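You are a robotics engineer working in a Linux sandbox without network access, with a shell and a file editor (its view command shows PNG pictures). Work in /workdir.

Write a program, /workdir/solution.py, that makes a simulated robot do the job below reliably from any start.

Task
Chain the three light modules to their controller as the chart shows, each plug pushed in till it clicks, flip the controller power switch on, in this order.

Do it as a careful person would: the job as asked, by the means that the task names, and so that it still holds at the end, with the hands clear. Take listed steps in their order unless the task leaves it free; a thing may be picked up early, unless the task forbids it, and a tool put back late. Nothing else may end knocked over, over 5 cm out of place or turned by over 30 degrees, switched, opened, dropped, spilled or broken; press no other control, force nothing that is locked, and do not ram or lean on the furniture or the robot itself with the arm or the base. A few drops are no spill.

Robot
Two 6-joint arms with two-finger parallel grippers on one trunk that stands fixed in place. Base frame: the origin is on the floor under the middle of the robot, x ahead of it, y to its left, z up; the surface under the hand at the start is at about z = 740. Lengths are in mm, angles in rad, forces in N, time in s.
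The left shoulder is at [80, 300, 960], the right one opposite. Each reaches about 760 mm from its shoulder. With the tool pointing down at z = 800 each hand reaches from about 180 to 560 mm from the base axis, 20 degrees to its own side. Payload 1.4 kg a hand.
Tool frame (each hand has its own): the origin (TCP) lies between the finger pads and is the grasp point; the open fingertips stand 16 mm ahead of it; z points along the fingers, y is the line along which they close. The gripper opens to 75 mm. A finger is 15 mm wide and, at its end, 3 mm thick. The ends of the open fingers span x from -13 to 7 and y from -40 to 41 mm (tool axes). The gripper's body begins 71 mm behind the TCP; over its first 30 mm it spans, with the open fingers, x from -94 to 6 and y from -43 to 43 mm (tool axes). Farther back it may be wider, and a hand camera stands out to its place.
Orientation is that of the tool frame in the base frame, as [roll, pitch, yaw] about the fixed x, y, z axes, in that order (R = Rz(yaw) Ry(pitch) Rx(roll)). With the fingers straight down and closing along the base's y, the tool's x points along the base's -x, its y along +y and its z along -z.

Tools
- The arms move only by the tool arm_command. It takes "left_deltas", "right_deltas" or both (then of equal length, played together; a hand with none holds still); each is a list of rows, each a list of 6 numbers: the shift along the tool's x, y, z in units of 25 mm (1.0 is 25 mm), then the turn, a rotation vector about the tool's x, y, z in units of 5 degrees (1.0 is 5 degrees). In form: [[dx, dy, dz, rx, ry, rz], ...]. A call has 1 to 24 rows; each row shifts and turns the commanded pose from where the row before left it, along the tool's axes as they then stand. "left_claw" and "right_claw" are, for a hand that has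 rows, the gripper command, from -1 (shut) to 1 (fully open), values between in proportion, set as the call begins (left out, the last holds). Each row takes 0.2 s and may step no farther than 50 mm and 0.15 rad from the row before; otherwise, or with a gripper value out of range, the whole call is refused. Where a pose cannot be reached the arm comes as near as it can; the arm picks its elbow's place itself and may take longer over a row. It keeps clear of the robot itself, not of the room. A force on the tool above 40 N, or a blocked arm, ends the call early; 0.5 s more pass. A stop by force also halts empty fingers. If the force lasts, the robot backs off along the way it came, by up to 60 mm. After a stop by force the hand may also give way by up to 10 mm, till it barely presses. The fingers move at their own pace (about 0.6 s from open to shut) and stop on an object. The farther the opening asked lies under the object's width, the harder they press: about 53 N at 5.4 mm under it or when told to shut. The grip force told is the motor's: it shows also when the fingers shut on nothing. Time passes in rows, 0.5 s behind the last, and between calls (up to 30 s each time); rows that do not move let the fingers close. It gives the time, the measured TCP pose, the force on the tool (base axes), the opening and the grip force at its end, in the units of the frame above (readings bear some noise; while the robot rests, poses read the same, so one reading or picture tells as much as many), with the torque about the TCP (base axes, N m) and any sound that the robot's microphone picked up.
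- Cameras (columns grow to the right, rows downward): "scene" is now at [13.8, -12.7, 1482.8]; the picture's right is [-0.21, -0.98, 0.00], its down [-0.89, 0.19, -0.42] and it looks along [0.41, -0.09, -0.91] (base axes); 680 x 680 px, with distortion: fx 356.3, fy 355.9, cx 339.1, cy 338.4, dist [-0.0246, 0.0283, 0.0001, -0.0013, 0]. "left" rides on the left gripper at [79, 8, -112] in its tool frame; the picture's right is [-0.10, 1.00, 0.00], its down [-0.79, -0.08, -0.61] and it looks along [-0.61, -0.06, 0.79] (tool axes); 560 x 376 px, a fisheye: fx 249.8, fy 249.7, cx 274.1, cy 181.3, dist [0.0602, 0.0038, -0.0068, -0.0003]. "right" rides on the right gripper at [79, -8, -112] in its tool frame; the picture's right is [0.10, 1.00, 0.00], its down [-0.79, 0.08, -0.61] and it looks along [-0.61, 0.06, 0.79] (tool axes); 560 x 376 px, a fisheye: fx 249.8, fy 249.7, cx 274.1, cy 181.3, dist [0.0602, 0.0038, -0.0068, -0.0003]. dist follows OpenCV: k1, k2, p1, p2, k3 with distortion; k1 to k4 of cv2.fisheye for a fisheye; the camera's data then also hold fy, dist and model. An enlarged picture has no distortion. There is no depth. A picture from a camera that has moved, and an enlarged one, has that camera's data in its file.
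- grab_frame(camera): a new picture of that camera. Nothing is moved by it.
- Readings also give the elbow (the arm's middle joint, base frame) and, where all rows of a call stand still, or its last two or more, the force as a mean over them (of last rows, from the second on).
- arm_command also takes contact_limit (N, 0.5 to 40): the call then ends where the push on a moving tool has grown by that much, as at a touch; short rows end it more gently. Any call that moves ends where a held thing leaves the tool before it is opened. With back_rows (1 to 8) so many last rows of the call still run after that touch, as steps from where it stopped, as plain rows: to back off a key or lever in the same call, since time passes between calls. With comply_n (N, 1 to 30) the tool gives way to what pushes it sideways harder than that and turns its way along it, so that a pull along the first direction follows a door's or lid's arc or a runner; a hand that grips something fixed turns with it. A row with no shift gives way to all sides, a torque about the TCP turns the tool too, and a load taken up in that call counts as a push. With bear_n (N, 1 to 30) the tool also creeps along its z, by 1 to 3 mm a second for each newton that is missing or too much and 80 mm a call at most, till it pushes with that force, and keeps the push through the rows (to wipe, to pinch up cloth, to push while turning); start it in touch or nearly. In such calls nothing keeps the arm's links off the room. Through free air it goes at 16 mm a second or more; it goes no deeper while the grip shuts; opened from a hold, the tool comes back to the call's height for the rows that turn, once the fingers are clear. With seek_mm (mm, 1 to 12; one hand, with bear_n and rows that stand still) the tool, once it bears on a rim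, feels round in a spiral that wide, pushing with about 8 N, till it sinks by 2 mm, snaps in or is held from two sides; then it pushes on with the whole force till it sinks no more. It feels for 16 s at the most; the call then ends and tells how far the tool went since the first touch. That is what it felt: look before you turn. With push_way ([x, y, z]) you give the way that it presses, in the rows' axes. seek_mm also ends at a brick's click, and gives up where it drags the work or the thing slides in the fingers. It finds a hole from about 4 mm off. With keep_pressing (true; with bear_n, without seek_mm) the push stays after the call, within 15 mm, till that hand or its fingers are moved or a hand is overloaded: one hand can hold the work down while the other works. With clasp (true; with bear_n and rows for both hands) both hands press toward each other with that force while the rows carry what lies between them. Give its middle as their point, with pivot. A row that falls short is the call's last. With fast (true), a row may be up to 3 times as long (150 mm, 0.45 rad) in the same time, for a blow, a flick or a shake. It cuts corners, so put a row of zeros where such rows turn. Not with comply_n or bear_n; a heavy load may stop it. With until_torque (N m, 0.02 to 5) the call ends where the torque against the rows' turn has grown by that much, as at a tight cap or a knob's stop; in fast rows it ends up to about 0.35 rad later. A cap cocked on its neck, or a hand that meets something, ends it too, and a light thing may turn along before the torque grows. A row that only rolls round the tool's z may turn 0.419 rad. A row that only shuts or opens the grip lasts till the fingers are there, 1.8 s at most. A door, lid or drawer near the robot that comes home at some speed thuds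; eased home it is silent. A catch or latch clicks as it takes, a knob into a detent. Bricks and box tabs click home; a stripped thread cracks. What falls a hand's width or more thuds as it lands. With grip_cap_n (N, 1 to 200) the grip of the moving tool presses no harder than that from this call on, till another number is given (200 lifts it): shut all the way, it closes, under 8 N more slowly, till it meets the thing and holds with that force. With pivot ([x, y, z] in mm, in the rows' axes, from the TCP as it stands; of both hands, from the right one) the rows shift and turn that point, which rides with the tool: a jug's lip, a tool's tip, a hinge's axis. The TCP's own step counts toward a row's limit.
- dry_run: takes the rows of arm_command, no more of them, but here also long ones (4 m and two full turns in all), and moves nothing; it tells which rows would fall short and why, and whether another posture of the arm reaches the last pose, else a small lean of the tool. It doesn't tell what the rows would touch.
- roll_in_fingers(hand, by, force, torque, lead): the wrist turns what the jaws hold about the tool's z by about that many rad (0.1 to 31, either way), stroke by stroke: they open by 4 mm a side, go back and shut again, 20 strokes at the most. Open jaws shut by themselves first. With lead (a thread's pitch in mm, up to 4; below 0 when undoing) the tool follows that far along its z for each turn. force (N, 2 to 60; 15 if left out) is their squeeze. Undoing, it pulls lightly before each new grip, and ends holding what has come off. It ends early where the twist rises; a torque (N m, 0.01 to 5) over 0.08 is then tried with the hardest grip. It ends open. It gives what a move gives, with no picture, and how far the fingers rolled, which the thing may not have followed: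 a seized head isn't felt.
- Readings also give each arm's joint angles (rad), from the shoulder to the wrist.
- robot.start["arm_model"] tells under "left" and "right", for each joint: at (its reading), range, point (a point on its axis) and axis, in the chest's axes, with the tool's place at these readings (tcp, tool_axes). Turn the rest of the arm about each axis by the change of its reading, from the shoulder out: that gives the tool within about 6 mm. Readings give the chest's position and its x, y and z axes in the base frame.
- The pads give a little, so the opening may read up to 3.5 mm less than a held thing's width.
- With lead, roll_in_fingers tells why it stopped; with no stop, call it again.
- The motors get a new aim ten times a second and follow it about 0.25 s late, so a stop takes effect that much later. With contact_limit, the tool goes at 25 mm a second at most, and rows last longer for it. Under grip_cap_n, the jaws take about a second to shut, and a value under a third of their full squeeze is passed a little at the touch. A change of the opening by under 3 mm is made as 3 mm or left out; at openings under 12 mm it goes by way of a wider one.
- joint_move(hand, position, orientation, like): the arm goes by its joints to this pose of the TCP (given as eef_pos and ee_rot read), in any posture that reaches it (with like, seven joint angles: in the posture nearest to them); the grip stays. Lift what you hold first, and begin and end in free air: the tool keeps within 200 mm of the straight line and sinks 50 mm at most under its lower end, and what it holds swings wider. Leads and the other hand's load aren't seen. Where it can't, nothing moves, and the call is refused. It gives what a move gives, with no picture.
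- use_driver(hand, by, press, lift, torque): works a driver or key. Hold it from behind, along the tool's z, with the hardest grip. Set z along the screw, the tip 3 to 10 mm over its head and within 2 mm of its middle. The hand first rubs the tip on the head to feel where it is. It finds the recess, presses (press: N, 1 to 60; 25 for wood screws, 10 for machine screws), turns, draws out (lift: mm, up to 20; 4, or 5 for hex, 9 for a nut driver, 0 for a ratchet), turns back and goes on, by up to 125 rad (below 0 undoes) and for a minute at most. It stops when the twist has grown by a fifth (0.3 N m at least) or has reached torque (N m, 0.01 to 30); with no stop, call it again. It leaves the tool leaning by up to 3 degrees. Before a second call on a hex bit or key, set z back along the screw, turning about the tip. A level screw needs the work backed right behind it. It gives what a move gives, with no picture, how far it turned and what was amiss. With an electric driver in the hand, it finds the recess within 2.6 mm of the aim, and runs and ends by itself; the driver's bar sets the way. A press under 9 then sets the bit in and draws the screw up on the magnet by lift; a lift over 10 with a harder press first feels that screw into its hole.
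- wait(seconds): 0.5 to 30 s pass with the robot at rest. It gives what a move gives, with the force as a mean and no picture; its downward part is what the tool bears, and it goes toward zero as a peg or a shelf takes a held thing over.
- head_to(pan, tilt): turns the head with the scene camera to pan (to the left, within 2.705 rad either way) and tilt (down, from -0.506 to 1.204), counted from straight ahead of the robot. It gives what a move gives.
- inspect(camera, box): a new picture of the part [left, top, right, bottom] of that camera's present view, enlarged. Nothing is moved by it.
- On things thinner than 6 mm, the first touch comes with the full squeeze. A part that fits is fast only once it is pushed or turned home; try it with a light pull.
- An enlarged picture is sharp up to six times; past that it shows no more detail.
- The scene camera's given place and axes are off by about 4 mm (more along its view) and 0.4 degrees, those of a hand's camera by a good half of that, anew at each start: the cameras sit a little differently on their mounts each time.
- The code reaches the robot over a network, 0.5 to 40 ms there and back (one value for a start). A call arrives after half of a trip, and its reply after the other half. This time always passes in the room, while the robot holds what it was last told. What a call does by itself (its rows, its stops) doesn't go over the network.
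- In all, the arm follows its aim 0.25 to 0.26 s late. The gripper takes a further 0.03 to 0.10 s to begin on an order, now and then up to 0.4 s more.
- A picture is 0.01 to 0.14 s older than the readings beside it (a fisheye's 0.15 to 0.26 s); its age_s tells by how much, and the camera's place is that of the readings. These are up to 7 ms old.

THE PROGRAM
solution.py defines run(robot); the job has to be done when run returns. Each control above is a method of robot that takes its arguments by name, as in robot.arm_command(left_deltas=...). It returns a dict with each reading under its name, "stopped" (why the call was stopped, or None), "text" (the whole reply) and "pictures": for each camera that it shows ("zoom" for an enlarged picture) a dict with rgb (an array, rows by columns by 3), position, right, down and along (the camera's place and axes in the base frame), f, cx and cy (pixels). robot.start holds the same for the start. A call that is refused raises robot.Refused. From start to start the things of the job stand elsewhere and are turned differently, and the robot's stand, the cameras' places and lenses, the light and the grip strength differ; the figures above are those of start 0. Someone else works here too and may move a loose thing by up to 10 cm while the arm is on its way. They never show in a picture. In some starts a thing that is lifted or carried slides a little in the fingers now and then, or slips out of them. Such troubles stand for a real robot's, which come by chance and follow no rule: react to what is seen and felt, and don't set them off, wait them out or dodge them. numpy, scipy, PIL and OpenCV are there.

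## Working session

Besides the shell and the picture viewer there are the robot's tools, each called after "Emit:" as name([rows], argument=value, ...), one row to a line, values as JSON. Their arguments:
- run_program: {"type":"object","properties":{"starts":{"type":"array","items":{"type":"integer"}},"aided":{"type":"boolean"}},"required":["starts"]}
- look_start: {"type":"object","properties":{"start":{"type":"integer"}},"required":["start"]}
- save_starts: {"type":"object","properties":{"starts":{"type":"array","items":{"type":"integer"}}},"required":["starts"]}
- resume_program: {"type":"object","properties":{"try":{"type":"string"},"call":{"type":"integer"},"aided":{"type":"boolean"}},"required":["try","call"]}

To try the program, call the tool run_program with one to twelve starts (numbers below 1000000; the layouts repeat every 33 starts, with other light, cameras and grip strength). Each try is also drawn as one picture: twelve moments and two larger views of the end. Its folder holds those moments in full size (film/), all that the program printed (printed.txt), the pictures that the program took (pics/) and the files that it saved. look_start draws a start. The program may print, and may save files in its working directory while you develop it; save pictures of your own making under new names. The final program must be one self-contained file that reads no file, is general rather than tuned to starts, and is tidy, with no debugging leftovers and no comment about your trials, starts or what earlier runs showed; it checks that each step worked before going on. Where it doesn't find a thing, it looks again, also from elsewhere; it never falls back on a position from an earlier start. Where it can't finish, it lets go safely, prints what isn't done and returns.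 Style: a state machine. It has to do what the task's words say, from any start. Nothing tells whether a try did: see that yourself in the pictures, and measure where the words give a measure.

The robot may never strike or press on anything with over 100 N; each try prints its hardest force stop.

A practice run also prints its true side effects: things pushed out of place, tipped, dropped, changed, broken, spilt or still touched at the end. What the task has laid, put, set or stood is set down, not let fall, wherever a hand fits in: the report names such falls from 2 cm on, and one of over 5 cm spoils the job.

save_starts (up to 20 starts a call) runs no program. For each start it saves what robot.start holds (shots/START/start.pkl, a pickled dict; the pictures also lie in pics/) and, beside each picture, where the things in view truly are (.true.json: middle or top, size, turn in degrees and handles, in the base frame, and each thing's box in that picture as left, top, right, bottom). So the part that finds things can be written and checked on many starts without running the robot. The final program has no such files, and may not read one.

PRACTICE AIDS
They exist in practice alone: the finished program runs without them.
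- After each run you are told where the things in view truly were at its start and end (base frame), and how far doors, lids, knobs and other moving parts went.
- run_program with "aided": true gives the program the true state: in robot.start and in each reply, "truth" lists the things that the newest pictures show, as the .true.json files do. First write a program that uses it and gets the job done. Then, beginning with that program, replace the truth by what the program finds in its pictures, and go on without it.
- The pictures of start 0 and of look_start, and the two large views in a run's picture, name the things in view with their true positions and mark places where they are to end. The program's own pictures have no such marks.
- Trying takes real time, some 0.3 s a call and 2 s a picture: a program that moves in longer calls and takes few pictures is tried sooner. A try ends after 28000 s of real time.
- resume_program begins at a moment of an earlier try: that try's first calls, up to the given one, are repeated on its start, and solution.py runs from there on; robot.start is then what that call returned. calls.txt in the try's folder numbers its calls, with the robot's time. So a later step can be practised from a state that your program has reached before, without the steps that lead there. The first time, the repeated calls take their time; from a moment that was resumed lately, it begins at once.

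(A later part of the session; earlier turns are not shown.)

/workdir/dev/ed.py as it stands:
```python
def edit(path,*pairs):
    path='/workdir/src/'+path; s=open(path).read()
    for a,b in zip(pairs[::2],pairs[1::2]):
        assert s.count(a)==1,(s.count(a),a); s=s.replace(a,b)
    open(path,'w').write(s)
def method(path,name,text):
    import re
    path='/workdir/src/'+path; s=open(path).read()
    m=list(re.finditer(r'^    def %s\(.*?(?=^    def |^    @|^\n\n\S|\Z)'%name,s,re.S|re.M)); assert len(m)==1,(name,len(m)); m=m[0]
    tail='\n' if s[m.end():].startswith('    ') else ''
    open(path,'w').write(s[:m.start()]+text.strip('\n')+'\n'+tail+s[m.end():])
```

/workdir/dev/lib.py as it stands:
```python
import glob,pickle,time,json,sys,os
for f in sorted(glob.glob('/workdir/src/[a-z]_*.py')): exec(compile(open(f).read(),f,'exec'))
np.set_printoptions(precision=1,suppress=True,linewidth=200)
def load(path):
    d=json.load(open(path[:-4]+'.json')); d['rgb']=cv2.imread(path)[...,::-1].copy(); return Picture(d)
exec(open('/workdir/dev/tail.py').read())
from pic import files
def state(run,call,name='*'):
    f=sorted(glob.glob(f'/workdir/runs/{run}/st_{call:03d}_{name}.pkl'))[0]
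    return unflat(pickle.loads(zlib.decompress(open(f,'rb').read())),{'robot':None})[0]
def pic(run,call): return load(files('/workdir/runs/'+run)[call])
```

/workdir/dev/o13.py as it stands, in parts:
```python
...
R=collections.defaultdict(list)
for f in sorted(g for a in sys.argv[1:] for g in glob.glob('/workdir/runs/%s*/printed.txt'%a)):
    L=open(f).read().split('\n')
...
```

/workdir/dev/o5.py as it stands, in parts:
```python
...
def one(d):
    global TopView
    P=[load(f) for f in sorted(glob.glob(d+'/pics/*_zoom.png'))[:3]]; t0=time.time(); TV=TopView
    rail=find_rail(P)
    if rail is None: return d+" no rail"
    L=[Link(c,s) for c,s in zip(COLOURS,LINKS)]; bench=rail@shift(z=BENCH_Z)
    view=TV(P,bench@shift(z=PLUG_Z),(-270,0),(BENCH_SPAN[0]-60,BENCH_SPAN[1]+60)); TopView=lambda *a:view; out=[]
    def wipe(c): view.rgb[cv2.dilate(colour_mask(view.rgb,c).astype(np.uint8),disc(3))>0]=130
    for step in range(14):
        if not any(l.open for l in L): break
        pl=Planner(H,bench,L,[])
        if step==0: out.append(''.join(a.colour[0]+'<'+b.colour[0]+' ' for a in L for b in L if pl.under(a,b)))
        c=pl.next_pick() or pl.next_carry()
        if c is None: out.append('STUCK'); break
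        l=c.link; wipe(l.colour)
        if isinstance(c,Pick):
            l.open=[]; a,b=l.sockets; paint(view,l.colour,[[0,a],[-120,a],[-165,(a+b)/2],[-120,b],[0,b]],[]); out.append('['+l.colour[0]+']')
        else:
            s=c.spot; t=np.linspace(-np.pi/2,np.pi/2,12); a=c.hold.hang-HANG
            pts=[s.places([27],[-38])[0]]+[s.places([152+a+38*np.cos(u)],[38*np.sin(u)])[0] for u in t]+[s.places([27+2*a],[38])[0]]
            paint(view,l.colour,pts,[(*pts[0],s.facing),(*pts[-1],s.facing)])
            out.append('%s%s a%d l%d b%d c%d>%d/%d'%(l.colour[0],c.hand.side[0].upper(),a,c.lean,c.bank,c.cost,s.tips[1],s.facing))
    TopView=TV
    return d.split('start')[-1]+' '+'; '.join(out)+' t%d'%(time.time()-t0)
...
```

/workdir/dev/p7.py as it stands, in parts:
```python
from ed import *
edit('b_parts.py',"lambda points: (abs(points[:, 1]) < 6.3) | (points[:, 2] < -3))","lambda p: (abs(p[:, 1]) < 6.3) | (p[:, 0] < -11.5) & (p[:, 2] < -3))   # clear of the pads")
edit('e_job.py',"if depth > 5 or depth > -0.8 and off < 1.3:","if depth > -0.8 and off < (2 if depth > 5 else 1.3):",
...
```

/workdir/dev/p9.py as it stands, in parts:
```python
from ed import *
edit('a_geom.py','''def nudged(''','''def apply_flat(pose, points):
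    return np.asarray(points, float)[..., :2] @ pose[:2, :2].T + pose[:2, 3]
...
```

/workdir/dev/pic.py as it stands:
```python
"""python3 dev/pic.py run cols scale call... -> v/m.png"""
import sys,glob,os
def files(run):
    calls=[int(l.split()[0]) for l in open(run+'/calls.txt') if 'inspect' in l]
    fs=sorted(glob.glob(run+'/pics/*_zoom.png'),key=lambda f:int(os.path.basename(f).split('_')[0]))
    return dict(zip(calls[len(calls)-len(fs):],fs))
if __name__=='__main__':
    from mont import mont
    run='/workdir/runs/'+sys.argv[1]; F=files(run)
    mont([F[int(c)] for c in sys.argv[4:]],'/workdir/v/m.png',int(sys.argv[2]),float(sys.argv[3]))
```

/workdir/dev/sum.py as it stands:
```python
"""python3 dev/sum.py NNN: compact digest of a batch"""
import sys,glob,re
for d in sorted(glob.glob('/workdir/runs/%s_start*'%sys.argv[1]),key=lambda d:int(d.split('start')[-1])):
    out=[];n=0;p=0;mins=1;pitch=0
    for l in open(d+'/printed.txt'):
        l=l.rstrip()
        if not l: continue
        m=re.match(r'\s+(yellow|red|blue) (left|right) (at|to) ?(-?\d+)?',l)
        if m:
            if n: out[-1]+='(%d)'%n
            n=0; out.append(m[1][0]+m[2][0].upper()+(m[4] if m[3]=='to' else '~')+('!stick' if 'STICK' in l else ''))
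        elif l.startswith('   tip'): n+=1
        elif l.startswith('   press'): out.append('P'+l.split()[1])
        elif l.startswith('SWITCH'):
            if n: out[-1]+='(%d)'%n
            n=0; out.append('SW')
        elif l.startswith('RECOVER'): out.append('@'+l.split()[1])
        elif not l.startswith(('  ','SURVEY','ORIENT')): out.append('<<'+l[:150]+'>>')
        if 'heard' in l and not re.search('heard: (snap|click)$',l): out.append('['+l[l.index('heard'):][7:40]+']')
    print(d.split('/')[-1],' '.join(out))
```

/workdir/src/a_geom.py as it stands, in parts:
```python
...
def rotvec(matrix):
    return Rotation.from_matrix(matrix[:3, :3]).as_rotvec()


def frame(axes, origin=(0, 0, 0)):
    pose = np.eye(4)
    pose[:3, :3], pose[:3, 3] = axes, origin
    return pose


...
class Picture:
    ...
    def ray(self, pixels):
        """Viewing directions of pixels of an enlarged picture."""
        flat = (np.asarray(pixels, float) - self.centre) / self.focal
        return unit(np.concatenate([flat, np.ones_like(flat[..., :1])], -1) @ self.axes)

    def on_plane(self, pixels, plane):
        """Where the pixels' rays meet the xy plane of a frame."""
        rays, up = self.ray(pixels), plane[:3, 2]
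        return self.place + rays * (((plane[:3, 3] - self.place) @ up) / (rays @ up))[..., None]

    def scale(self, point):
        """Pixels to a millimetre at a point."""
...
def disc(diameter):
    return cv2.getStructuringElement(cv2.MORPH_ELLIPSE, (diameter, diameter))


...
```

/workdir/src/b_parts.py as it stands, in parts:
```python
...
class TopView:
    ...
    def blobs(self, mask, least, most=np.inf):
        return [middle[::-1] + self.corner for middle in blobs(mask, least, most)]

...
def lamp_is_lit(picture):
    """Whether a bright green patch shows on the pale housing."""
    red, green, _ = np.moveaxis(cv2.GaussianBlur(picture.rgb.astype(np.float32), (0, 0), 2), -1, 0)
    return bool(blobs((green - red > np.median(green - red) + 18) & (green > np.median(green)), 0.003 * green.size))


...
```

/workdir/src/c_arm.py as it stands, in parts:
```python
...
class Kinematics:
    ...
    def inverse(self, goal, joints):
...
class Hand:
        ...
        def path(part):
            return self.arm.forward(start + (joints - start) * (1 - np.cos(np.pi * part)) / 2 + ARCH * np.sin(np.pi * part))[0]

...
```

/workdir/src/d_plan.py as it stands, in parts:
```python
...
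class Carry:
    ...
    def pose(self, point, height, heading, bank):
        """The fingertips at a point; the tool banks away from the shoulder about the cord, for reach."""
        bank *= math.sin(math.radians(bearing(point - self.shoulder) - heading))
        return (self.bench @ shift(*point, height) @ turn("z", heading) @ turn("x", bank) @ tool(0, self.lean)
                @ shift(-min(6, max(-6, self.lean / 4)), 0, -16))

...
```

View /workdir/v/m.png

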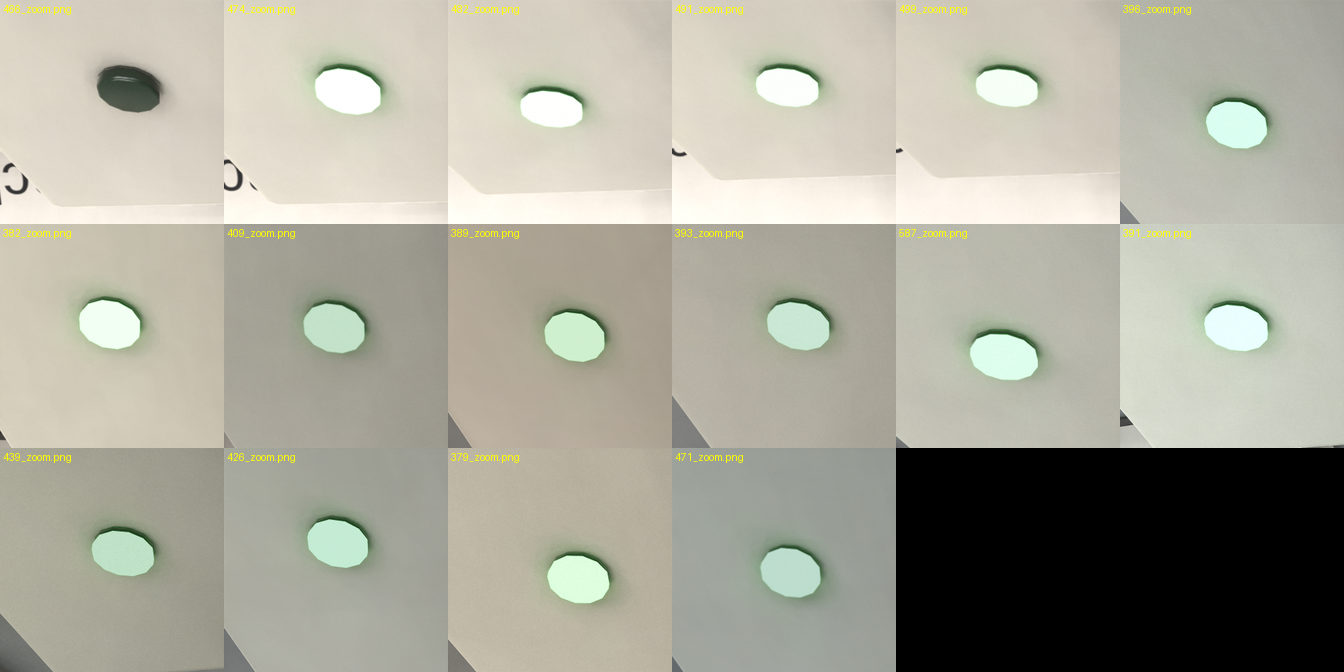

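```bash
cd /workdir/dev && python3 - <<'E'
from ed import *
edit('b_parts.py','''    """Whether a bright green patch shows on the pale housing."""
    red, green, _ = np.moveaxis(cv2.GaussianBlur(picture.rgb.astype(np.float32), (0, 0), 2), -1, 0)
    return bool(blobs((green - red > np.median(green - red) + 18) & (green > np.median(green)), 0.003 * green.size))
''','''    """Whether the lamp's green shows on the pale housing, and not as the dark disc that it is when off."""
    rim = len(picture.rgb) // 7
    red, green, _ = np.moveaxis(cv2.GaussianBlur(picture.rgb.astype(np.float32), (0, 0), 2)[rim:-rim, rim:-rim], -1, 0)
    dark = cv2.morphologyEx((green < 0.7 * np.median(green)).astype(np.uint8), cv2.MORPH_OPEN, disc(31))
    return (green - red > np.median(green - red) + 15).mean() > 0.005 and dark.mean() < 0.015
''')
exec(open('lib.py').read())
for d in sorted(glob.glob('/workdir/runs/0[23]*_start*')):
    t=open(d+'/printed.txt').read()
    if 'SWITCH' not in t or 'touch |' not in t: continue
    n=t[t.index('SWITCH'):].count('touch |')
    fs=sorted(glob.glob(d+'/pics/*_zoom.png'),key=lambda f:int(os.path.basename(f).split('_')[0]))[::-3][:n][::-1]
    o=[]
    for f in fs:
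        p=load(f); rim=80
        red,green,_=np.moveaxis(cv2.GaussianBlur(p.rgb.astype(np.float32),(0,0),2)[rim:-rim,rim:-rim],-1,0)
        dark=cv2.morphologyEx((green<.7*np.median(green)).astype(np.uint8),cv2.MORPH_OPEN,disc(31))
        o.append('%d(%.3f %.3f)'%(lamp_is_lit(p),(green-red>np.median(green-red)+15).mean(),dark.mean()))
    print(d[14:],*o)
E
```

```text
020_start19 0(0.000 0.240)
020_start30 0(0.000 0.254)
026_start0 1(0.118 0.000)
026_start13 1(0.125 0.000)
026_start26 1(0.118 0.000)
026_start8 0(0.070 0.088) 1(0.111 0.000)
027_start4 1(0.042 0.000)
027_start50 1(0.115 0.000)
027_start54 1(0.057 0.000)
027_start64 1(0.105 0.000)
027_start65 0(0.000 0.089) 1(0.097 0.005)
029_start2 1(0.048 0.000)
031_start100 0(0.000 0.092) 1(0.112 0.000)
031_start102 1(0.121 0.000)
031_start104 1(0.115 0.000)
031_start122 0(0.065 0.094) 1(0.116 0.000)
031_start123 0(0.057 0.097) 1(0.113 0.000)
031_start127 0(0.000 0.100) 0(0.010 0.103) 1(0.129 0.000)
031_start128 1(0.053 0.000)
033_start103 1(0.107 0.000)
033_start108 1(0.111 0.000)
033_start110 1(0.121 0.000)
033_start138 1(0.113 0.000)
039_start219 0(0.050 0.098) 1(0.049 0.000) 1(0.038 0.000) 1(0.043 0.000) 1(0.051 0.000)
```

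```bash
cd /workdir/dev && python3 - <<'E'
from ed import *
edit('b_parts.py','.mean() > 0.005 and dark.mean() < 0.015','.mean() > 0.01 and dark.mean() < 0.03')
edit('a_geom.py','''    def on_plane(self, pixels, plane):
        """Where the pixels' rays meet the xy plane of a frame."""
        rays, up = self.ray(pixels), plane[:3, 2]
        return self.place + rays * (((plane[:3, 3] - self.place) @ up) / (rays @ up))[..., None]

''','')
E
cat > tidy.py <<'E'
"""normalises blank lines; reports unused names and long lines on stderr"""
import sys,re,ast
s=open(sys.argv[1]).read()
s=re.sub(r'[ \t]+\n','\n',s)
s=re.sub(r'\n{4,}','\n\n\n',s)
s=re.sub(r'\n\n\n(?= )','\n\n',s)
s=re.sub(r'\n+(?=# -{20})','\n\n\n',s).strip('\n')+'\n'
t=ast.parse(s)
names=[n.name for n in ast.walk(t) if isinstance(n,(ast.FunctionDef,ast.ClassDef))]+[x.id for n in t.body if isinstance(n,ast.Assign) for tt in n.targets for x in ast.walk(tt) if isinstance(x,ast.Name)]
names+=[a.asname or a.name for n in t.body if isinstance(n,(ast.Import,ast.ImportFrom)) for a in n.names]
names+=[n.attr for n in ast.walk(t) if isinstance(n,ast.Attribute) and isinstance(n.ctx,ast.Store)]
loads={n.id for n in ast.walk(t) if isinstance(n,ast.Name) and isinstance(n.ctx,ast.Load)}|{n.attr for n in ast.walk(t) if isinstance(n,ast.Attribute) and isinstance(n.ctx,ast.Load)}
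print('unused:',sorted(set(names)-loads-{'run','__init__'}),file=sys.stderr)
print('long:',[(i+1,len(l)) for i,l in enumerate(s.split('\n')) if len(l)>130],file=sys.stderr)
sys.stdout.write(s)
E
cd .. && ./mk final; cd dev; (time timeout 570 python3 o12.py 0) 2>&1 | cut -c1-170
```

```text
1386 solution.py
0a ; rR a15 b25>-720; yR b25>-57/30; [y]; bR a15 l10 b25>-260; [b]; rR b25>-460; [r] T4
1a ; bR b0>-685; rL l10 b60>-460/-15; [r]; yL l22 b0>-57; [y]; bR b25>-260; [b] T4
2a y<b ; rR b25>-545; bR a15 l10 b25>-125; [r]; yR b0>-335; bR b25>-210; [b]; yR DRAW0 b45>-57; [y] T6
3a ; rR a15 l10 b25>-650; yR SLIDE a60 l0 -79,24 t-40; yR b25>-57/30; [y]; bR b25>-260; [b]; rR b0>-460; [r] T5
4a ; yR SLIDE a45 l0 -44,9 t-20; yR b25>-615; bR SLIDE a60 l10 -61,-10 t20; bR b25>-260; [b]; rL SLIDE a15 l-22 -70,-77 t-40; rR b25>-460; [r]; yR a15 b45>-57; [y] T10
5a ; rR a15 l10 b25>-720; yR SLIDE a60 l-10 -81,18 t-40; yR b25>-57/30; [y]; bR b25>-260; [b]; rR b25>-460; [r] T6
6a y<b ; rL SLIDE a45 l10 -70,46 t-40; rR l-22 b25>-685; bR SLIDE a45 l-10 -89,14 t40; yL a15 l22 b25>-57; [y]; bL b45>-260; [b]; rR b0>-460; [r] T8
7a ; yL l10 b45>190; bR a15 l22 b0>-260; [b]; rL SLIDE a75 l0 -68,30 t-40; rR b25>-460; [r]; yL b25>-57; [y] T5
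8a ; yR l10 b25>-685; bR b25>-260; [b]; rL a15 l22 b25>-90; rR b25>-460; [r]; yR a15 b60>-57; [y] T5
9a r<y ; yR b25>-615; bR SLIDE a90 l10 -80,-66 t40; bR b25>-260; [b]; rR a15 l22 b25>-460; [r]; yR l-10 b45>-57/15; [y] T5
10a r<y ; yL l10 b25>155; bR a15 l22 b0>-260; [b]; rR a15 b25>-460; [r]; yL b25>-57; [y] T3
11a r<y ; yR b25>-685; bR SLIDE a30 l22 -93,-15 t40; bR b25>-260; [b]; rR b25>-460; [r]; yR a15 b45>-57; [y] T6
12a ; rR b25>-650; yR a15 l10 b25>-57/30; [y]; bR l10 b25>-260; [b]; rR b0>-460; [r] T5
13a y<b r<y ; bR SLIDE a45 l0 -25,-39 t20; yR b25>-685; bR b25>-260; [b]; rR SLIDE a60 l0 -74,37 t-40; rR b25>-460; [r]; yR a15 b45>-57; [y] T5
14a ; yR b25>-720; bR a15 l22 b0>-260; [b]; rL l22 b60>-435/-30; [r]; yR b25>-57/30; [y] T4
15a y<b ; rR a15 l22 b0>-650; bR SLIDE a60 l0 -61,-24 t40; yR b25>-57/30; [y]; bR b25>-260; [b]; rR b25>-460; [r] T5
16a y<b ; bL a15 l10 b45>85; yR l22 b0>-615; bL b45>-260; [b]; rR SLIDE a60 l0 -82,52 t-40; rR b25>-460; [r]; yR b60>-57/15; [y] T6
17a y<b ; rR b25>-650; bR a15 l10 b25>-510; yR b25>-57/30; [y]; bR b25>-260; [b]; rR b0>-460; [r] T5
18a ; rR a15 l10 b25>-650; yR a15 b25>-57/30; [y]; bR l10 b25>-260; [b]; rR b0>-460; [r] T4
19a ; rR b25>-720; yR b25>-57/30; [y]; bR SLIDE a30 l22 -68,-3 t20; bR b25>-260; [b]; rR b25>-460; [r] T5
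20a ; yL l10 b45>190; bR b25>-260; [b]; rR l22 b45>-460; [r]; yL b25>-57; [y] T5
21a y<b ; rR b25>-650; bR l10 b25>-510; yR a15 l10 b25>-57/30; [y]; bR b25>-260; [b]; rR b25>-460; [r] T5
22a ; yR b25>-615; bR b25>-260; [b]; rL l22 b60>-435/-30; [r]; yR l-10 b45>-57/15; [y] T4
23a ; rL b0>85; yL a15 l22 b45>-57; [y]; bR SLIDE a90 l0 -60,-65 t40; bR l10 b25>-260; [b]; rL b60>-435/-15; [r] T4
24a ; rR a15 l22 b45>-720; yR a15 l22 b25>-57/30; [y]; bR SLIDE a45 l10 -70,-4 t40; bR l10 b25>-260; [b]; rR b25>-460; [r] T5
25a y<b ; rR b25>-650; bL l-22 b25>85; rR b0>-460; [r]; yR b25>-57/30; [y]; bL l10 b45>-260; [b] T6
26a r<y ; yL l10 b45>155; bR a15 l10 b25>-260; [b]; rR a15 l10 b25>-460; [r]; yL b25>-57; [y] T3
27a ; rR b25>-720; yR SLIDE a60 l-10 -82,13 t-40; yR b25>-57/30; [y]; bR b25>-260; [b]; rR b25>-460; [r] T6
28a r<y ; yR b25>-650; bR b25>-260; [b]; rR a15 b25>-460; [r]; yR a15 b60>-57; [y] T3
29a ; yR b25>-650; bR a15 l10 b25>-260; [b]; rL l22 b25>-125; rR b25>-460; [r]; yR a15 b60>-57; [y] T7
30a ; yR a15 l10 b25>-57/30; [y]; bR a15 l22 b0>-260; [b]; rR a15 b25>-460; [r] T1
31a y<b ; rR a15 l-22 b25>-615; bR l10 b25>-475; yR l10 b25>-57/30; [y]; bR b25>-260; [b]; rR b25>-460; [r] T5
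32a y<b ; bR a15 b60>-755/-90; rL a15 l22 b25>-90; rR b25>-460; [r]; yR l10 b25>-57/30; [y]; bR l10 b25>-260; [b] T6

real	1m34.741s
user	2m54.042s
sys	0m7.186sunused: ['align', 'finish', 'orient', 'pinch', 'push', 'recover', 'release', 'survey', 'switch']
long: [(319, 141), (477, 133), (485, 131), (714, 132), (946, 132), (1170, 136), (1288, 131)]
```

```bash
cd /workdir && ./mk
```

```text
1464 solution.py
```

Emit:
run_program(starts=[238,241,243,245,247,249,251,253,256,258])

```text
start 238: the program ran to its end; ended at 518 s after 398 calls; force stops 1, the hardest at 40 N; side effects: none; picture: runs/040_start238/film.png
truly, at the start (base frame, mm): yellow patch lead middle [359.0, -55.0, 743.0]; yellow plug middle [329.0, 47.0, 747.0], turned -12.0 degrees; yellow plug middle [427.0, 26.0, 747.0], turned -12.0 degrees; blue patch lead middle [419.0, -300.0, 743.0]; blue plug middle [414.0, -406.0, 747.0], turned 150.0 degrees; blue plug middle [328.0, -355.0, 747.0], turned 150.0 degrees; red patch lead middle [449.0, 139.0, 743.0]; red plug middle [367.0, 207.0, 747.0], turned 23.0 degrees; red plug middle [460.0, 245.0, 747.0], turned 23.0 degrees; controller power switch middle [555.0, 220.0, 819.0], turned to -7.0 degrees (shut -7.0, open 7.0); wiring chart middle [786.0, -180.0, 873.0], turned -100.0 degrees
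truly, at the end (base frame, mm): yellow patch lead middle [401.0, 103.0, 761.0]; yellow plug middle [492.0, 160.0, 776.0], turned -90.0 degrees; yellow plug middle [492.0, 45.0, 776.0], turned -91.0 degrees; blue patch lead middle [401.0, -100.0, 758.0]; blue plug middle [492.0, -45.0, 776.0], turned -91.0 degrees; blue plug middle [492.0, -155.0, 776.0], turned -90.0 degrees; red patch lead middle [401.0, -300.0, 760.0]; red plug middle [492.0, -245.0, 776.0], turned -90.0 degrees; red plug middle [492.0, -355.0, 776.0], turned -90.0 degrees; controller power switch middle [555.0, 220.0, 819.0], turned to 7.0 degrees (shut -7.0, open 7.0)
truly, parts that move: controller power switch turns from -7 (shut) to 7 (open) degrees: -7 at the start, -7 to 7 on the way, 7 at the end

start 241: the program ran to its end; ended at 502 s after 389 calls; force stops 1, the hardest at 40 N; side effects: none; picture: runs/040_start241/film.png
truly, at the start (base frame, mm): yellow patch lead middle [384.0, 15.0, 743.0]; yellow plug middle [324.0, 103.0, 747.0], turned 6.0 degrees; yellow plug middle [424.0, 114.0, 747.0], turned 6.0 degrees; blue patch lead middle [425.0, -273.0, 743.0]; blue plug middle [448.0, -377.0, 747.0], turned 165.0 degrees; blue plug middle [352.0, -350.0, 747.0], turned 165.0 degrees; red patch lead middle [413.0, 127.0, 743.0]; red plug middle [366.0, 222.0, 747.0], turned -2.0 degrees; red plug middle [466.0, 219.0, 747.0], turned -1.0 degrees; controller power switch middle [555.0, 220.0, 819.0], turned to -7.0 degrees (shut -7.0, open 7.0)
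truly, at the end (base frame, mm): yellow patch lead middle [401.0, 103.0, 760.0]; yellow plug middle [492.0, 160.0, 776.0], turned -90.0 degrees; yellow plug middle [492.0, 45.0, 775.0], turned -90.0 degrees; blue patch lead middle [401.0, -100.0, 760.0]; blue plug middle [492.0, -45.0, 776.0], turned -90.0 degrees; blue plug middle [492.0, -155.0, 776.0], turned -90.0 degrees; red patch lead middle [400.0, -299.0, 760.0]; red plug middle [492.0, -245.0, 776.0], turned -90.0 degrees; red plug middle [492.0, -355.0, 776.0], turned -90.0 degrees; controller power switch middle [555.0, 220.0, 819.0], turned to 7.0 degrees (shut -7.0, open 7.0)
truly, parts that move: controller power switch turns from -7 (shut) to 7 (open) degrees: -7 at the start, -7 to 7 on the way, 7 at the end

start 243: the program ran to its end; ended at 426 s after 335 calls; force stops 0; side effects: none; picture: runs/040_start243/film.png
truly, at the start (base frame, mm): yellow patch lead middle [378.0, -107.0, 743.0]; yellow plug middle [321.0, -17.0, 747.0], turned 3.0 degrees; yellow plug middle [421.0, -10.0, 747.0], turned 7.0 degrees; blue patch lead middle [343.0, -212.0, 743.0]; blue plug middle [419.0, -287.0, 747.0], turned -165.0 degrees; blue plug middle [323.0, -315.0, 747.0], turned -161.0 degrees; red patch lead middle [372.0, 60.0, 743.0]; red plug middle [353.0, 165.0, 747.0], turned -17.0 degrees; red plug middle [448.0, 135.0, 747.0], turned -17.0 degrees; controller power switch middle [555.0, 220.0, 819.0], turned to -7.0 degrees (shut -7.0, open 7.0); wiring chart middle [767.0, -166.0, 873.0], turned -80.0 degrees
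truly, at the end (base frame, mm): yellow patch lead middle [401.0, 104.0, 760.0]; yellow plug middle [492.0, 160.0, 776.0], turned -90.0 degrees; yellow plug middle [492.0, 45.0, 776.0], turned -90.0 degrees; blue patch lead middle [401.0, -100.0, 761.0]; blue plug middle [492.0, -45.0, 776.0], turned -90.0 degrees; blue plug middle [492.0, -155.0, 776.0], turned -90.0 degrees; red patch lead middle [400.0, -300.0, 762.0]; red plug middle [492.0, -245.0, 775.0], turned -90.0 degrees; red plug middle [492.0, -355.0, 776.0], turned -90.0 degrees; controller power switch middle [555.0, 220.0, 819.0], turned to 7.0 degrees (shut -7.0, open 7.0)
truly, parts that move: controller power switch turns from -7 (shut) to 7 (open) degrees: -7 at the start, -7 to 7 on the way, 7 at the end

start 245: the program ran to its end; ended at 491 s after 366 calls; force stops 1, the hardest at 40 N; side effects: none; picture: runs/040_start245/film.png
truly, at the start (base frame, mm): yellow patch lead middle [399.0, -64.0, 743.0]; yellow plug middle [352.0, 31.0, 747.0], turned -2.0 degrees; yellow plug middle [452.0, 28.0, 747.0], turned -2.0 degrees; blue patch lead middle [438.0, -347.0, 743.0]; blue plug middle [474.0, -447.0, 747.0], turned 172.0 degrees; blue plug middle [375.0, -433.0, 747.0], turned 172.0 degrees; red patch lead middle [413.0, 216.0, 743.0]; red plug middle [337.0, 290.0, 747.0], turned 18.0 degrees; red plug middle [432.0, 321.0, 747.0], turned 18.0 degrees; controller power switch middle [555.0, 220.0, 819.0], turned to -7.0 degrees (shut -7.0, open 7.0)
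truly, at the end (base frame, mm): yellow patch lead middle [400.0, 103.0, 760.0]; yellow plug middle [492.0, 160.0, 775.0], turned -90.0 degrees; yellow plug middle [492.0, 45.0, 776.0], turned -90.0 degrees; blue patch lead middle [401.0, -100.0, 760.0]; blue plug middle [492.0, -45.0, 776.0], turned -90.0 degrees; blue plug middle [492.0, -155.0, 776.0], turned -90.0 degrees; red patch lead middle [401.0, -300.0, 760.0]; red plug middle [492.0, -245.0, 776.0], turned -89.0 degrees; red plug middle [492.0, -355.0, 776.0], turned -90.0 degrees; controller power switch middle [555.0, 220.0, 819.0], turned to 7.0 degrees (shut -7.0, open 7.0)
truly, parts that move: controller power switch turns from -7 (shut) to 7 (open) degrees: -7 at the start, -7 to 7 on the way, 7 at the end

start 247: the program ran to its end; ended at 608 s after 440 calls; force stops 0; side effects: none; picture: runs/040_start247/film.png
truly, at the start (base frame, mm): yellow patch lead middle [429.0, -130.0, 743.0]; yellow plug middle [380.0, -35.0, 747.0], turned 0.0 degrees; yellow plug middle [480.0, -36.0, 747.0], turned -1.0 degrees; blue patch lead middle [392.0, -130.0, 743.0]; blue plug middle [462.0, -210.0, 747.0], turned -167.0 degrees; blue plug middle [365.0, -233.0, 747.0], turned -167.0 degrees; red patch lead middle [442.0, 81.0, 743.0]; red plug middle [349.0, 131.0, 747.0], turned 34.0 degrees; red plug middle [432.0, 187.0, 747.0], turned 34.0 degrees; controller power switch middle [555.0, 270.0, 819.0], turned to -7.0 degrees (shut -7.0, open 7.0)
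truly, at the end (base frame, mm): yellow patch lead middle [401.0, 152.0, 759.0]; yellow plug middle [492.0, 210.0, 775.0], turned -90.0 degrees; yellow plug middle [492.0, 95.0, 776.0], turned -90.0 degrees; blue patch lead middle [401.0, -50.0, 761.0]; blue plug middle [492.0, 5.0, 776.0], turned -90.0 degrees; blue plug middle [492.0, -105.0, 776.0], turned -90.0 degrees; red patch lead middle [400.0, -251.0, 761.0]; red plug middle [492.0, -195.0, 776.0], turned -90.0 degrees; red plug middle [492.0, -305.0, 776.0], turned -90.0 degrees; controller power switch middle [555.0, 270.0, 819.0], turned to 7.0 degrees (shut -7.0, open 7.0)
truly, parts that move: controller power switch turns from -7 (shut) to 7 (open) degrees: -7 at the start, -7 to 7 on the way, 7 at the end

start 249: the program ran to its end; ended at 455 s after 349 calls; force stops 0; side effects: none; picture: runs/040_start249/film.png
truly, at the start (base frame, mm): yellow patch lead middle [392.0, -152.0, 743.0]; yellow plug middle [359.0, -51.0, 747.0], turned -10.0 degrees; yellow plug middle [457.0, -69.0, 747.0], turned -10.0 degrees; blue patch lead middle [381.0, -272.0, 743.0]; blue plug middle [429.0, -367.0, 747.0], turned 179.0 degrees; blue plug middle [329.0, -365.0, 747.0], turned 179.0 degrees; red patch lead middle [411.0, 55.0, 743.0]; red plug middle [337.0, 131.0, 747.0], turned 16.0 degrees; red plug middle [433.0, 159.0, 747.0], turned 16.0 degrees; controller power switch middle [555.0, 220.0, 819.0], turned to -7.0 degrees (shut -7.0, open 7.0); wiring chart middle [800.0, -191.0, 873.0], turned -93.0 degrees
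truly, at the end (base frame, mm): yellow patch lead middle [401.0, 102.0, 760.0]; yellow plug middle [492.0, 160.0, 776.0], turned -90.0 degrees; yellow plug middle [492.0, 45.0, 776.0], turned -90.0 degrees; blue patch lead middle [400.0, -100.0, 760.0]; blue plug middle [492.0, -45.0, 776.0], turned -90.0 degrees; blue plug middle [492.0, -155.0, 776.0], turned -90.0 degrees; red patch lead middle [401.0, -300.0, 761.0]; red plug middle [492.0, -245.0, 776.0], turned -90.0 degrees; red plug middle [492.0, -355.0, 776.0], turned -90.0 degrees; controller power switch middle [555.0, 220.0, 819.0], turned to 7.0 degrees (shut -7.0, open 7.0)
truly, parts that move: controller power switch turns from -7 (shut) to 7 (open) degrees: -7 at the start, -7 to 7 on the way, 7 at the end

start 251: the program ran to its end; ended at 464 s after 351 calls; force stops 0; side effects: none; picture: runs/040_start251/film.png
truly, at the start (base frame, mm): yellow patch lead middle [348.0, -70.0, 743.0]; yellow plug middle [312.0, 30.0, 747.0], turned -8.0 degrees; yellow plug middle [411.0, 15.0, 747.0], turned -8.0 degrees; blue patch lead middle [328.0, -255.0, 743.0]; blue plug middle [412.0, -319.0, 747.0], turned -156.0 degrees; blue plug middle [321.0, -360.0, 747.0], turned -156.0 degrees; red patch lead middle [401.0, 156.0, 743.0]; red plug middle [328.0, 233.0, 747.0], turned 15.0 degrees; red plug middle [425.0, 259.0, 747.0], turned 15.0 degrees; controller power switch middle [555.0, 220.0, 819.0], turned to -7.0 degrees (shut -7.0, open 7.0)
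truly, at the end (base frame, mm): yellow patch lead middle [401.0, 102.0, 759.0]; yellow plug middle [492.0, 160.0, 776.0], turned -90.0 degrees; yellow plug middle [492.0, 45.0, 775.0], turned -90.0 degrees; blue patch lead middle [401.0, -100.0, 761.0]; blue plug middle [492.0, -45.0, 776.0], turned -90.0 degrees; blue plug middle [492.0, -155.0, 776.0], turned -90.0 degrees; red patch lead middle [400.0, -300.0, 760.0]; red plug middle [492.0, -245.0, 776.0], turned -90.0 degrees; red plug middle [492.0, -355.0, 776.0], turned -90.0 degrees; controller power switch middle [555.0, 220.0, 819.0], turned to 7.0 degrees (shut -7.0, open 7.0)
truly, parts that move: controller power switch turns from -7 (shut) to 7 (open) degrees: -7 at the start, -7 to 7 on the way, 7 at the end

start 253: the program ran to its end; ended at 456 s after 350 calls; force stops 0; side effects: none; picture: runs/040_start253/film.png
truly, at the start (base frame, mm): yellow patch lead middle [340.0, -105.0, 743.0]; yellow plug middle [310.0, -3.0, 747.0], turned -12.0 degrees; yellow plug middle [408.0, -23.0, 747.0], turned -12.0 degrees; blue patch lead middle [346.0, -269.0, 743.0]; blue plug middle [419.0, -347.0, 747.0], turned -165.0 degrees; blue plug middle [322.0, -372.0, 747.0], turned -165.0 degrees; red patch lead middle [416.0, 222.0, 743.0]; red plug middle [357.0, 310.0, 747.0], turned 5.0 degrees; red plug middle [457.0, 320.0, 747.0], turned 5.0 degrees; controller power switch middle [555.0, 220.0, 819.0], turned to -7.0 degrees (shut -7.0, open 7.0)
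truly, at the end (base frame, mm): yellow patch lead middle [400.0, 103.0, 764.0]; yellow plug middle [492.0, 160.0, 776.0], turned -90.0 degrees; yellow plug middle [492.0, 45.0, 776.0], turned -90.0 degrees; blue patch lead middle [401.0, -100.0, 761.0]; blue plug middle [492.0, -45.0, 776.0], turned -90.0 degrees; blue plug middle [492.0, -155.0, 776.0], turned -90.0 degrees; red patch lead middle [400.0, -300.0, 759.0]; red plug middle [491.0, -245.0, 775.0], turned -90.0 degrees; red plug middle [492.0, -355.0, 775.0], turned -90.0 degrees; controller power switch middle [555.0, 220.0, 819.0], turned to 7.0 degrees (shut -7.0, open 7.0)
truly, parts that move: controller power switch turns from -7 (shut) to 7 (open) degrees: -7 at the start, -7 to 7 on the way, 7 at the end

start 256: the program ran to its end; ended at 493 s after 368 calls; force stops 0; side effects: none; picture: runs/040_start256/film.png
truly, at the start (base frame, mm): yellow patch lead middle [343.0, -153.0, 743.0]; yellow plug middle [336.0, -47.0, 747.0], turned -24.0 degrees; yellow plug middle [428.0, -88.0, 747.0], turned -24.0 degrees; blue patch lead middle [370.0, -212.0, 746.0]; blue plug middle [439.0, -293.0, 747.0], turned -167.0 degrees; blue plug middle [341.0, -315.0, 747.0], turned -168.0 degrees; red patch lead middle [325.0, 61.0, 743.0]; red plug middle [325.0, 167.0, 747.0], turned -28.0 degrees; red plug middle [413.0, 121.0, 747.0], turned -28.0 degrees; controller power switch middle [555.0, 220.0, 819.0], turned to -7.0 degrees (shut -7.0, open 7.0); wiring chart middle [775.0, -140.0, 873.0], turned -98.0 degrees
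truly, at the end (base frame, mm): yellow patch lead middle [401.0, 103.0, 761.0]; yellow plug middle [492.0, 160.0, 776.0], turned -90.0 degrees; yellow plug middle [492.0, 45.0, 776.0], turned -90.0 degrees; blue patch lead middle [401.0, -101.0, 762.0]; blue plug middle [492.0, -45.0, 776.0], turned -90.0 degrees; blue plug middle [492.0, -155.0, 776.0], turned -90.0 degrees; red patch lead middle [401.0, -300.0, 761.0]; red plug middle [492.0, -245.0, 776.0], turned -90.0 degrees; red plug middle [492.0, -355.0, 776.0], turned -90.0 degrees; controller power switch middle [555.0, 220.0, 819.0], turned to 7.0 degrees (shut -7.0, open 7.0)
truly, parts that move: controller power switch turns from -7 (shut) to 7 (open) degrees: -7 at the start, -7 to 7 on the way, 7 at the end

start 258: the program ran to its end; ended at 470 s after 360 calls; force stops 1, the hardest at 40 N; side effects: none; picture: runs/040_start258/film.png
truly, at the start (base frame, mm): yellow patch lead middle [447.0, -125.0, 743.0]; yellow plug middle [354.0, -73.0, 747.0], turned 33.0 degrees; yellow plug middle [438.0, -19.0, 747.0], turned 33.0 degrees; blue patch lead middle [339.0, -342.0, 743.0]; blue plug middle [425.0, -405.0, 747.0], turned -154.0 degrees; blue plug middle [335.0, -448.0, 747.0], turned -154.0 degrees; red patch lead middle [386.0, 38.0, 743.0]; red plug middle [354.0, 139.0, 747.0], turned -10.0 degrees; red plug middle [452.0, 121.0, 747.0], turned -10.0 degrees; controller power switch middle [555.0, 220.0, 819.0], turned to -7.0 degrees (shut -7.0, open 7.0); wiring chart middle [776.0, -93.0, 873.0], turned -81.0 degrees
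truly, at the end (base frame, mm): yellow patch lead middle [401.0, 102.0, 760.0]; yellow plug middle [492.0, 160.0, 775.0], turned -90.0 degrees; yellow plug middle [492.0, 45.0, 776.0], turned -90.0 degrees; blue patch lead middle [401.0, -100.0, 761.0]; blue plug middle [492.0, -45.0, 776.0], turned -90.0 degrees; blue plug middle [492.0, -155.0, 776.0], turned -90.0 degrees; red patch lead middle [401.0, -300.0, 761.0]; red plug middle [492.0, -245.0, 776.0], turned -90.0 degrees; red plug middle [492.0, -355.0, 776.0], turned -90.0 degrees; controller power switch middle [555.0, 220.0, 819.0], turned to 7.0 degrees (shut -7.0, open 7.0)
truly, parts that move: controller power switch turns from -7 (shut) to 7 (open) degrees: -7 at the start, -7 to 7 on the way, 7 at the end
```

```bash
cd /workdir; python3 dev/sum.py 040; grep -H -B2 -A1 "stopped" runs/040_start*/printed.txt | grep -v "arm was blocked" | grep "stopped" | cut -c1-200; head -5 runs/040_start238/calls.txt; ls runs/040_start238 | grep -v pkl
```

```text
040_start238 yL~ bR~ bR-205(7) bR-315(6) rL~ rR~ rR-405(6) rR-515 <<push: the plug is not seen in the fingers>> @248(6) rR-515!stick(3) yL~ yL0(6) yL-115(8) SW P10
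040_start241 yL~ bR~ bR-315(6) bR-205(6) rR~ rR-405 <<push: the plug does not click>> @205(9) rR-405!stick(2) rR-515(6) yL~ yL0(6) yL-115(6) SW P10
040_start243 rR~ yR~ yL-115(5) yL0(6) bR~ bR-205(6) bR-315(6) rR~ rR-515(7) rR-405(6) SW P10
040_start245 yR~ bR~ bR-205(6) bR-315(6) rL~ rR~ rR-405(6) rR-515(6) yR~ yL-115(6) yL0(7) SW P10
040_start247 rR~ rR~ yR~ bR~ yR~ bR~ bL-205(6) bR-315(6) yR~ yL-115(6) yL0(6) rR~ rR-515(7) rR-405(7) SW P10
040_start249 rR~ yR~ yL-115(6) yL0(6) bR~ bR-205(6) bR-315(6) rR~ rR-515(6) rR-405(8) SW P10 P18
040_start251 yL~ bR~ bR-205(6) bR-315(7) rR~ rR-515(6) rR-405(8) yL~ yL0(6) yL-115(6) SW P10
040_start253 yR~ bR~ bR-205(7) bR-315(7) rL~ rR-405(6) rR-515(6) yR~ yL-115(7) yL0(8) SW P10
040_start256 rR~ bR~ yR~ yL-115(6) yL0(7) bR~ bR-205(6) bR-315(6) rR~ rR-405(6) rR-515(6) SW P10 P18
040_start258 rR~ yR~ yR~ yL-115(6) yL0(6) bR~ bR-205(6) bR-315(6) rR~ rR-405(6) rR-515(6) SW P10
runs/040_start238/printed.txt:   tip [12.9  0.4  0.1 -1.2  0.3 -0.4] 0.95 0.75 H [-8.6  0.5  9.3 -0.1 -0.4] | #379 op15.0 stopped in row 9 (left hand): the force on the tool pas heard: snap
runs/040_start245/printed.txt:   tip [13.   0.2  0.2 -0.2 -0.9 -0.3] 1.00 0.83 H [-8.  -0.2  8.9 -0.4 -0.5] | #248 op15.1 stopped in row 8 (right hand): the force on the tool pa heard: snap
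runs/040_start258/printed.txt:   tip [13.6  0.2  0.  -0.3 -1.1  0.1] 1.00 0.92 H [-8.2  0.1 11.1 -0.  -0.2] | #148 op15.1 stopped in row 8 (left hand): the force on the tool pas heard: snap
1 3.2 s arm_command
2 6.3 s arm_command
3 7.4 s head_to
4 7.4 s grab_frame
5 7.4 s inspect
calls.txt
film
film.png
pics
printed.txt
solution.py
top.png
```

```bash
cd /workdir && grep -B11 -A16 "^push: the plug is not seen" runs/040_start238/printed.txt | cut -c1-210; echo; grep -B14 -A16 "^push: the plug does not" runs/040_start241/printed.txt | cut -c1-210
```

```text
SURVEY 215
   [('y', [[-52, 208, -18], [-85, 92, -22]]), ('r', [[-64, -521, -16]])] [-205, -315, -405]
   red right to -515 
   plug [-3.6  0.2  8.4 -0.9 -1.6  0.2] 0.98 0.91 0.45 0.61 | #224 op34.0  
   miss [ 0.  -0.9  0.6] 0.99 | #226 op34.0  
   tip [-27.3  -4.3  -3.1   0.2  -0.2   0.1] 0.97 0.87 H [-9.5  0.3 10.9  0.6  0.3] | #231 op15.2  
   tip [-11.3   1.    2.    0.4  -0.1   0.9] 0.99 0.89 H  | #234 op15.2  
   tip [-3.4 -0.4  0.2  0.   0.2  0.1] 1.00 0.87 H  | #237 op15.2  
   tip [ 1.9 -0.5 -1.2  0.3  0.5  0.2] 1.00 0.87 H  | #240 op15.2  
   tip [ 5.7 -0.1  0.1 -0.  -0.1 -0. ] 1.00 0.87 H [-8.9  0.5 10.8  0.3  0.5] | #243 op15.2  
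   tip [ 9.1 -0.1 -0.  -0.6 -0.2 -0.3] 1.00 0.89 H [-8.9  0.5 11.   0.3  0.4] | #246 op15.0 stopped in row 10 (right hand): the arm was blocked; th 
push: the plug is not seen in the fingers
RECOVER 248
ORIENT 251
SURVEY 257
   [('y', [[-52, 208, -18], [-84, 92, -22]]), ('r', [])] [-205, -315, -405, -515]
   red right to -515 STICKING
   plug [-1.6  3.2  6.8 -0.9 -6.2 -8.4] 0.98 0.92 0.41 0.62 | #265 op34.0  
   miss [0.1 0.4 0.1] 0.98 | #267 op34.0  
   tip [ 6.2 -0.4  0.4  0.2 -4.8 -6.3] 0.99 0.84 H [-9.1  0.7 10.5 -0.   0.2] | #270 op15.2  
   tip [ 8.8 -0.2  0.  -0.1 -0.4 -0.8] 1.00 0.85 H [-9.1  0.5 10.6  0.1  0.4] | #273 op15.2  
   tip [13.3 -0.2  0.2 -0.  -1.1 -0.3] 0.99 0.87 H [-9.1  0.3 10.6  0.   0.4] | #276 op15.2 stopped in row 10 (right hand): the arm was blocked; th heard: snap
SURVEY 279
   [('y', [[-52, 208, -18], [-85, 92, -22]])] [-205, -315, -405, -515]
   yellow left at [-203.7  192.8] draw 0 facing -10 hang 190 lean 0 bank 25 cost 7 -> [-17.  -57.5] 0
   cord [6. 0.] 1.0 down [ 1.6  1.5 -3.9] tilt 0.00 | #291 op3.0  
   cord gap 0.7 | #293 op2.8  
   cord gap 0.7 | #297 op2.8  

   [('y', [[-59, 196, -4], [-58, 125, 14]]), ('r', [[-54, -464, -32], [-97, -561, -28]])] [-205, -315]
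   red right to -405 
   plug [ 8.3  4.5 13.6 -1.6 -3.8  2.5] 0.95 0.88 0.40 0.52 | #168 op34.0  
   plug [ 4.3 12.  13.6  0.  -3.7  3. ] 0.98 0.91 0.45 0.67 | #174 op34.0  
   miss [ 2.9 -1.3  0.6] 0.95 | #176 op34.0  
   tip [-42.4  -5.3 -11.7   2.    3.4  -1.8] 1.00 0.84 H [-5.3 -1.7  9.8 -0.3 -0.2] | #181 op15.0  
   tip [-9.9  0.9  1.1  0.4  0.1  0.2] 1.00 0.83 H  | #184 op15.0  
   tip [-4.4  1.2  1.2  0.1  0.2  0.3] 0.99 0.87 H  | #187 op15.0  
   tip [ 3.2  0.4  0.  -0.2  0.3  0.3] 0.99 0.86 H  | #190 op15.0  
   tip [ 9.4  0.1 -0.  -0.3 -0.5 -0.2] 0.99 0.87 H [-4.9 -1.7  9.9 -0.2 -0.3] | #193 op15.0  
   tip [11.6  0.5  0.  -0.1 -1.  -0. ] 0.97 0.86 H [-5.1 -1.4 10.1 -0.3 -0.4] | #196 op15.0  
   tip [11.3  0.4  0.2 -0.2 -1.2 -0.3] 0.99 0.86 H [-5.3 -1.1 10.4 -0.2 -0.5] | #199 op15.0 stopped in row 10 (right hand): the arm was blocked (ha 
   tip [ 7.9  0.2  0.4  0.4 -0.8  0.1] 0.97 0.85 H [-5.3 -1.7 10.5 -0.1 -1. ] | #202 op15.0 stopped in row 10 (right hand): the arm was blocked (ha 
   tip [10.   0.3  0.8  0.6 -0.6  0.6] 0.99 0.82 H [-5.2 -1.6 10.3 -0.2 -1.2] | #205 op15.0 stopped in row 10 (right hand): the arm was blocked (ha 
push: the plug does not click
RECOVER 205
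ORIENT 207
SURVEY 213
   [('y', [[-59, 196, -4], [-58, 125, 14]]), ('r', [[-94, -560, -38]])] [-205, -315, -405]
   red right to -405 STICKING
   plug [14.2  8.9 15.3 -1.4 -2.4  1.8] 0.99 0.91 0.50 0.61 | #221 op34.0  
   miss [ 4.6 -1.4  0.2] 0.99 | #223 op34.0  
   miss [-0.4  0.4 -0.1] 0.98 | #225 op34.0  
   tip [ 8.7  0.1  0.  -0.5  1.6  0.2] 1.00 0.82 H [-9.7 -1.5  9.5  0.1  0. ] | #228 op15.0  
   tip [13.4 -0.   0.1 -0.4 -0.8  0.1] 0.99 0.87 H [-10.2  -1.5   9.7   0.1   0.2] | #231 op15.0  heard: snap
SURVEY 234
   [('y', [[-59, 196, -4], [-58, 125, 14]]), ('r', [[-94, -560, -38]])] [-205, -315, -405]
   red right to -515 
   plug [ 8.8  5.8 14.2 -0.8 -3.8  0.8] 0.97 0.88 0.50 0.66 | #243 op34.0  
   miss [ 3.2 -0.2 -0.7] 0.97 | #245 op34.0  
   miss [-1.5 -0.2 -0. ] 0.96 | #247 op34.0  
```

```bash
cd /workdir/dev && python3 - <<'E'
exec(open('lib.py').read())
j=state('040_start238',248,'RECOVER'); print(j.hand.reply['text'][:900])
j0=state('040_start238',240,'PUSH'); print(j0.hand.pose[:3,3], j.hand.pose[:3,3], np.degrees(rotvec(inverse(j0.hand.pose)@j.hand.pose)))
E
python3 pic.py 040_start238 3 0.6 244 245 248; grep -h -A1 "^   miss" ../runs/040_start*/printed.txt | grep -A0 -E "miss|tip" | awk '/miss/{m=$0} /tip/{sub(/.* H /,""); print m, $0}' | sed 's/[][]/ /g' | awk '{print $2, $9}' | sort -n | tr '\n' ';'
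```

```text
clock: 325.1
left_eef_pos: [183.1, 543.5, 921.9]
left_ee_rot: [3.136, 0.002, -2.053]
left_force: [-0.9, -1.2, -0.7]
left_wrist_torque: [0.0, -0.02, 0.01]
left_opening: 23.7
left_grip_force: 0.0
left_joint angles: [-1.098, 0.192, 0.0, 1.845, 1.101, 1.576, -0.009]
left_elbow: [92.0, 363.1, 1219.0]
right_eef_pos: [478.1, -354.4, 802.8]
right_ee_rot: [-3.112, 0.709, -3.14]
right_force: [-6.1, 0.1, 3.4]
right_wrist_torque: [0.02, 0.19, 0.03]
right_opening: 16.6
right_grip_force: 0.1
right_joint angles: [-0.143, 0.426, 0.0, 2.218, -0.208, 1.506, -0.11]
right_elbow: [188.0, -318.1, 1200.0]
right joints allow a turn about the tool's z of: [2.269, -1.92]
chest position: [0.0, -0.2, 960.1]
chest axes: [[1.0, 0.0001, 0.0], [-0.0001, 1.0, 0.0], [0.0, 0.0, 1.0]]
head pan, tilt: [-0.002, 1.051]
stops so far: 3
stopped in row 9 (right hand): the arm was blocked; the commanded pose is now the measured o
[ 468.2 -355.9  788.9] [ 478.1 -354.4  802.8] [ 0.5 -2.  -0.4]
-2.6 -11.3;-2.3 -11.9;-2.2 -11.1;-2.2 -11.3;-1.9 -10.8;-1.9 -11.6;-1.9 -9.3;-1.5 -10.3;-1.4 -9.2;-1.3 -9.9;-1.2 -9.5;-1.1 -10.1;-0.9 -10.;-0.8 -10.3;-0.8 -9.7;-0.8 -9.8;-0.7 -11.2;-0.7 -9.1;-0.6 -8.9;-0.6 -9.8;-0.5 -10.4;-0.4 -11.3;-0.4 -9.4;-0.4 -9.7;-0.3 -10.4;-0.3 -7.8;-0.2 -8.5;-0.1 -9.3;-0.1 -9.4;-0. -8.4;-0. -8.7;0. -10.5;0. -9.5;0.1 -8.1;0.1 -8.7;0.1 -9.1;0.1 -9.2;0.1 -9.5;0.3 -8.;0.5 -8.1;0.5 -9.;0.8 -7.9;0.8 -8.9;1. -9.2;1.1 -7.4;1.1 -8.5;1.2 -8.3;1.2 -8.5;1.3 -6.8;1.3 -7.3;1.3 -8.;1.6 -8.6;1.7 -7.3;1.8 -7.6;1.9 -7.;1.9 -7.5;2.2 -6.8;2.3 -7.6;2.5 -7.1;2.6 -6.7;2.9 -5.3;3. -6.6;Traceback (most recent call last):
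  File "/workdir/dev/pic.py", line 10, in <module>
    mont([F[int(c)] for c in sys.argv[4:]],'/workdir/v/m.png',int(sys.argv[2]),float(sys.argv[3]))
          ~^^^^^^^^
KeyError: 244
```

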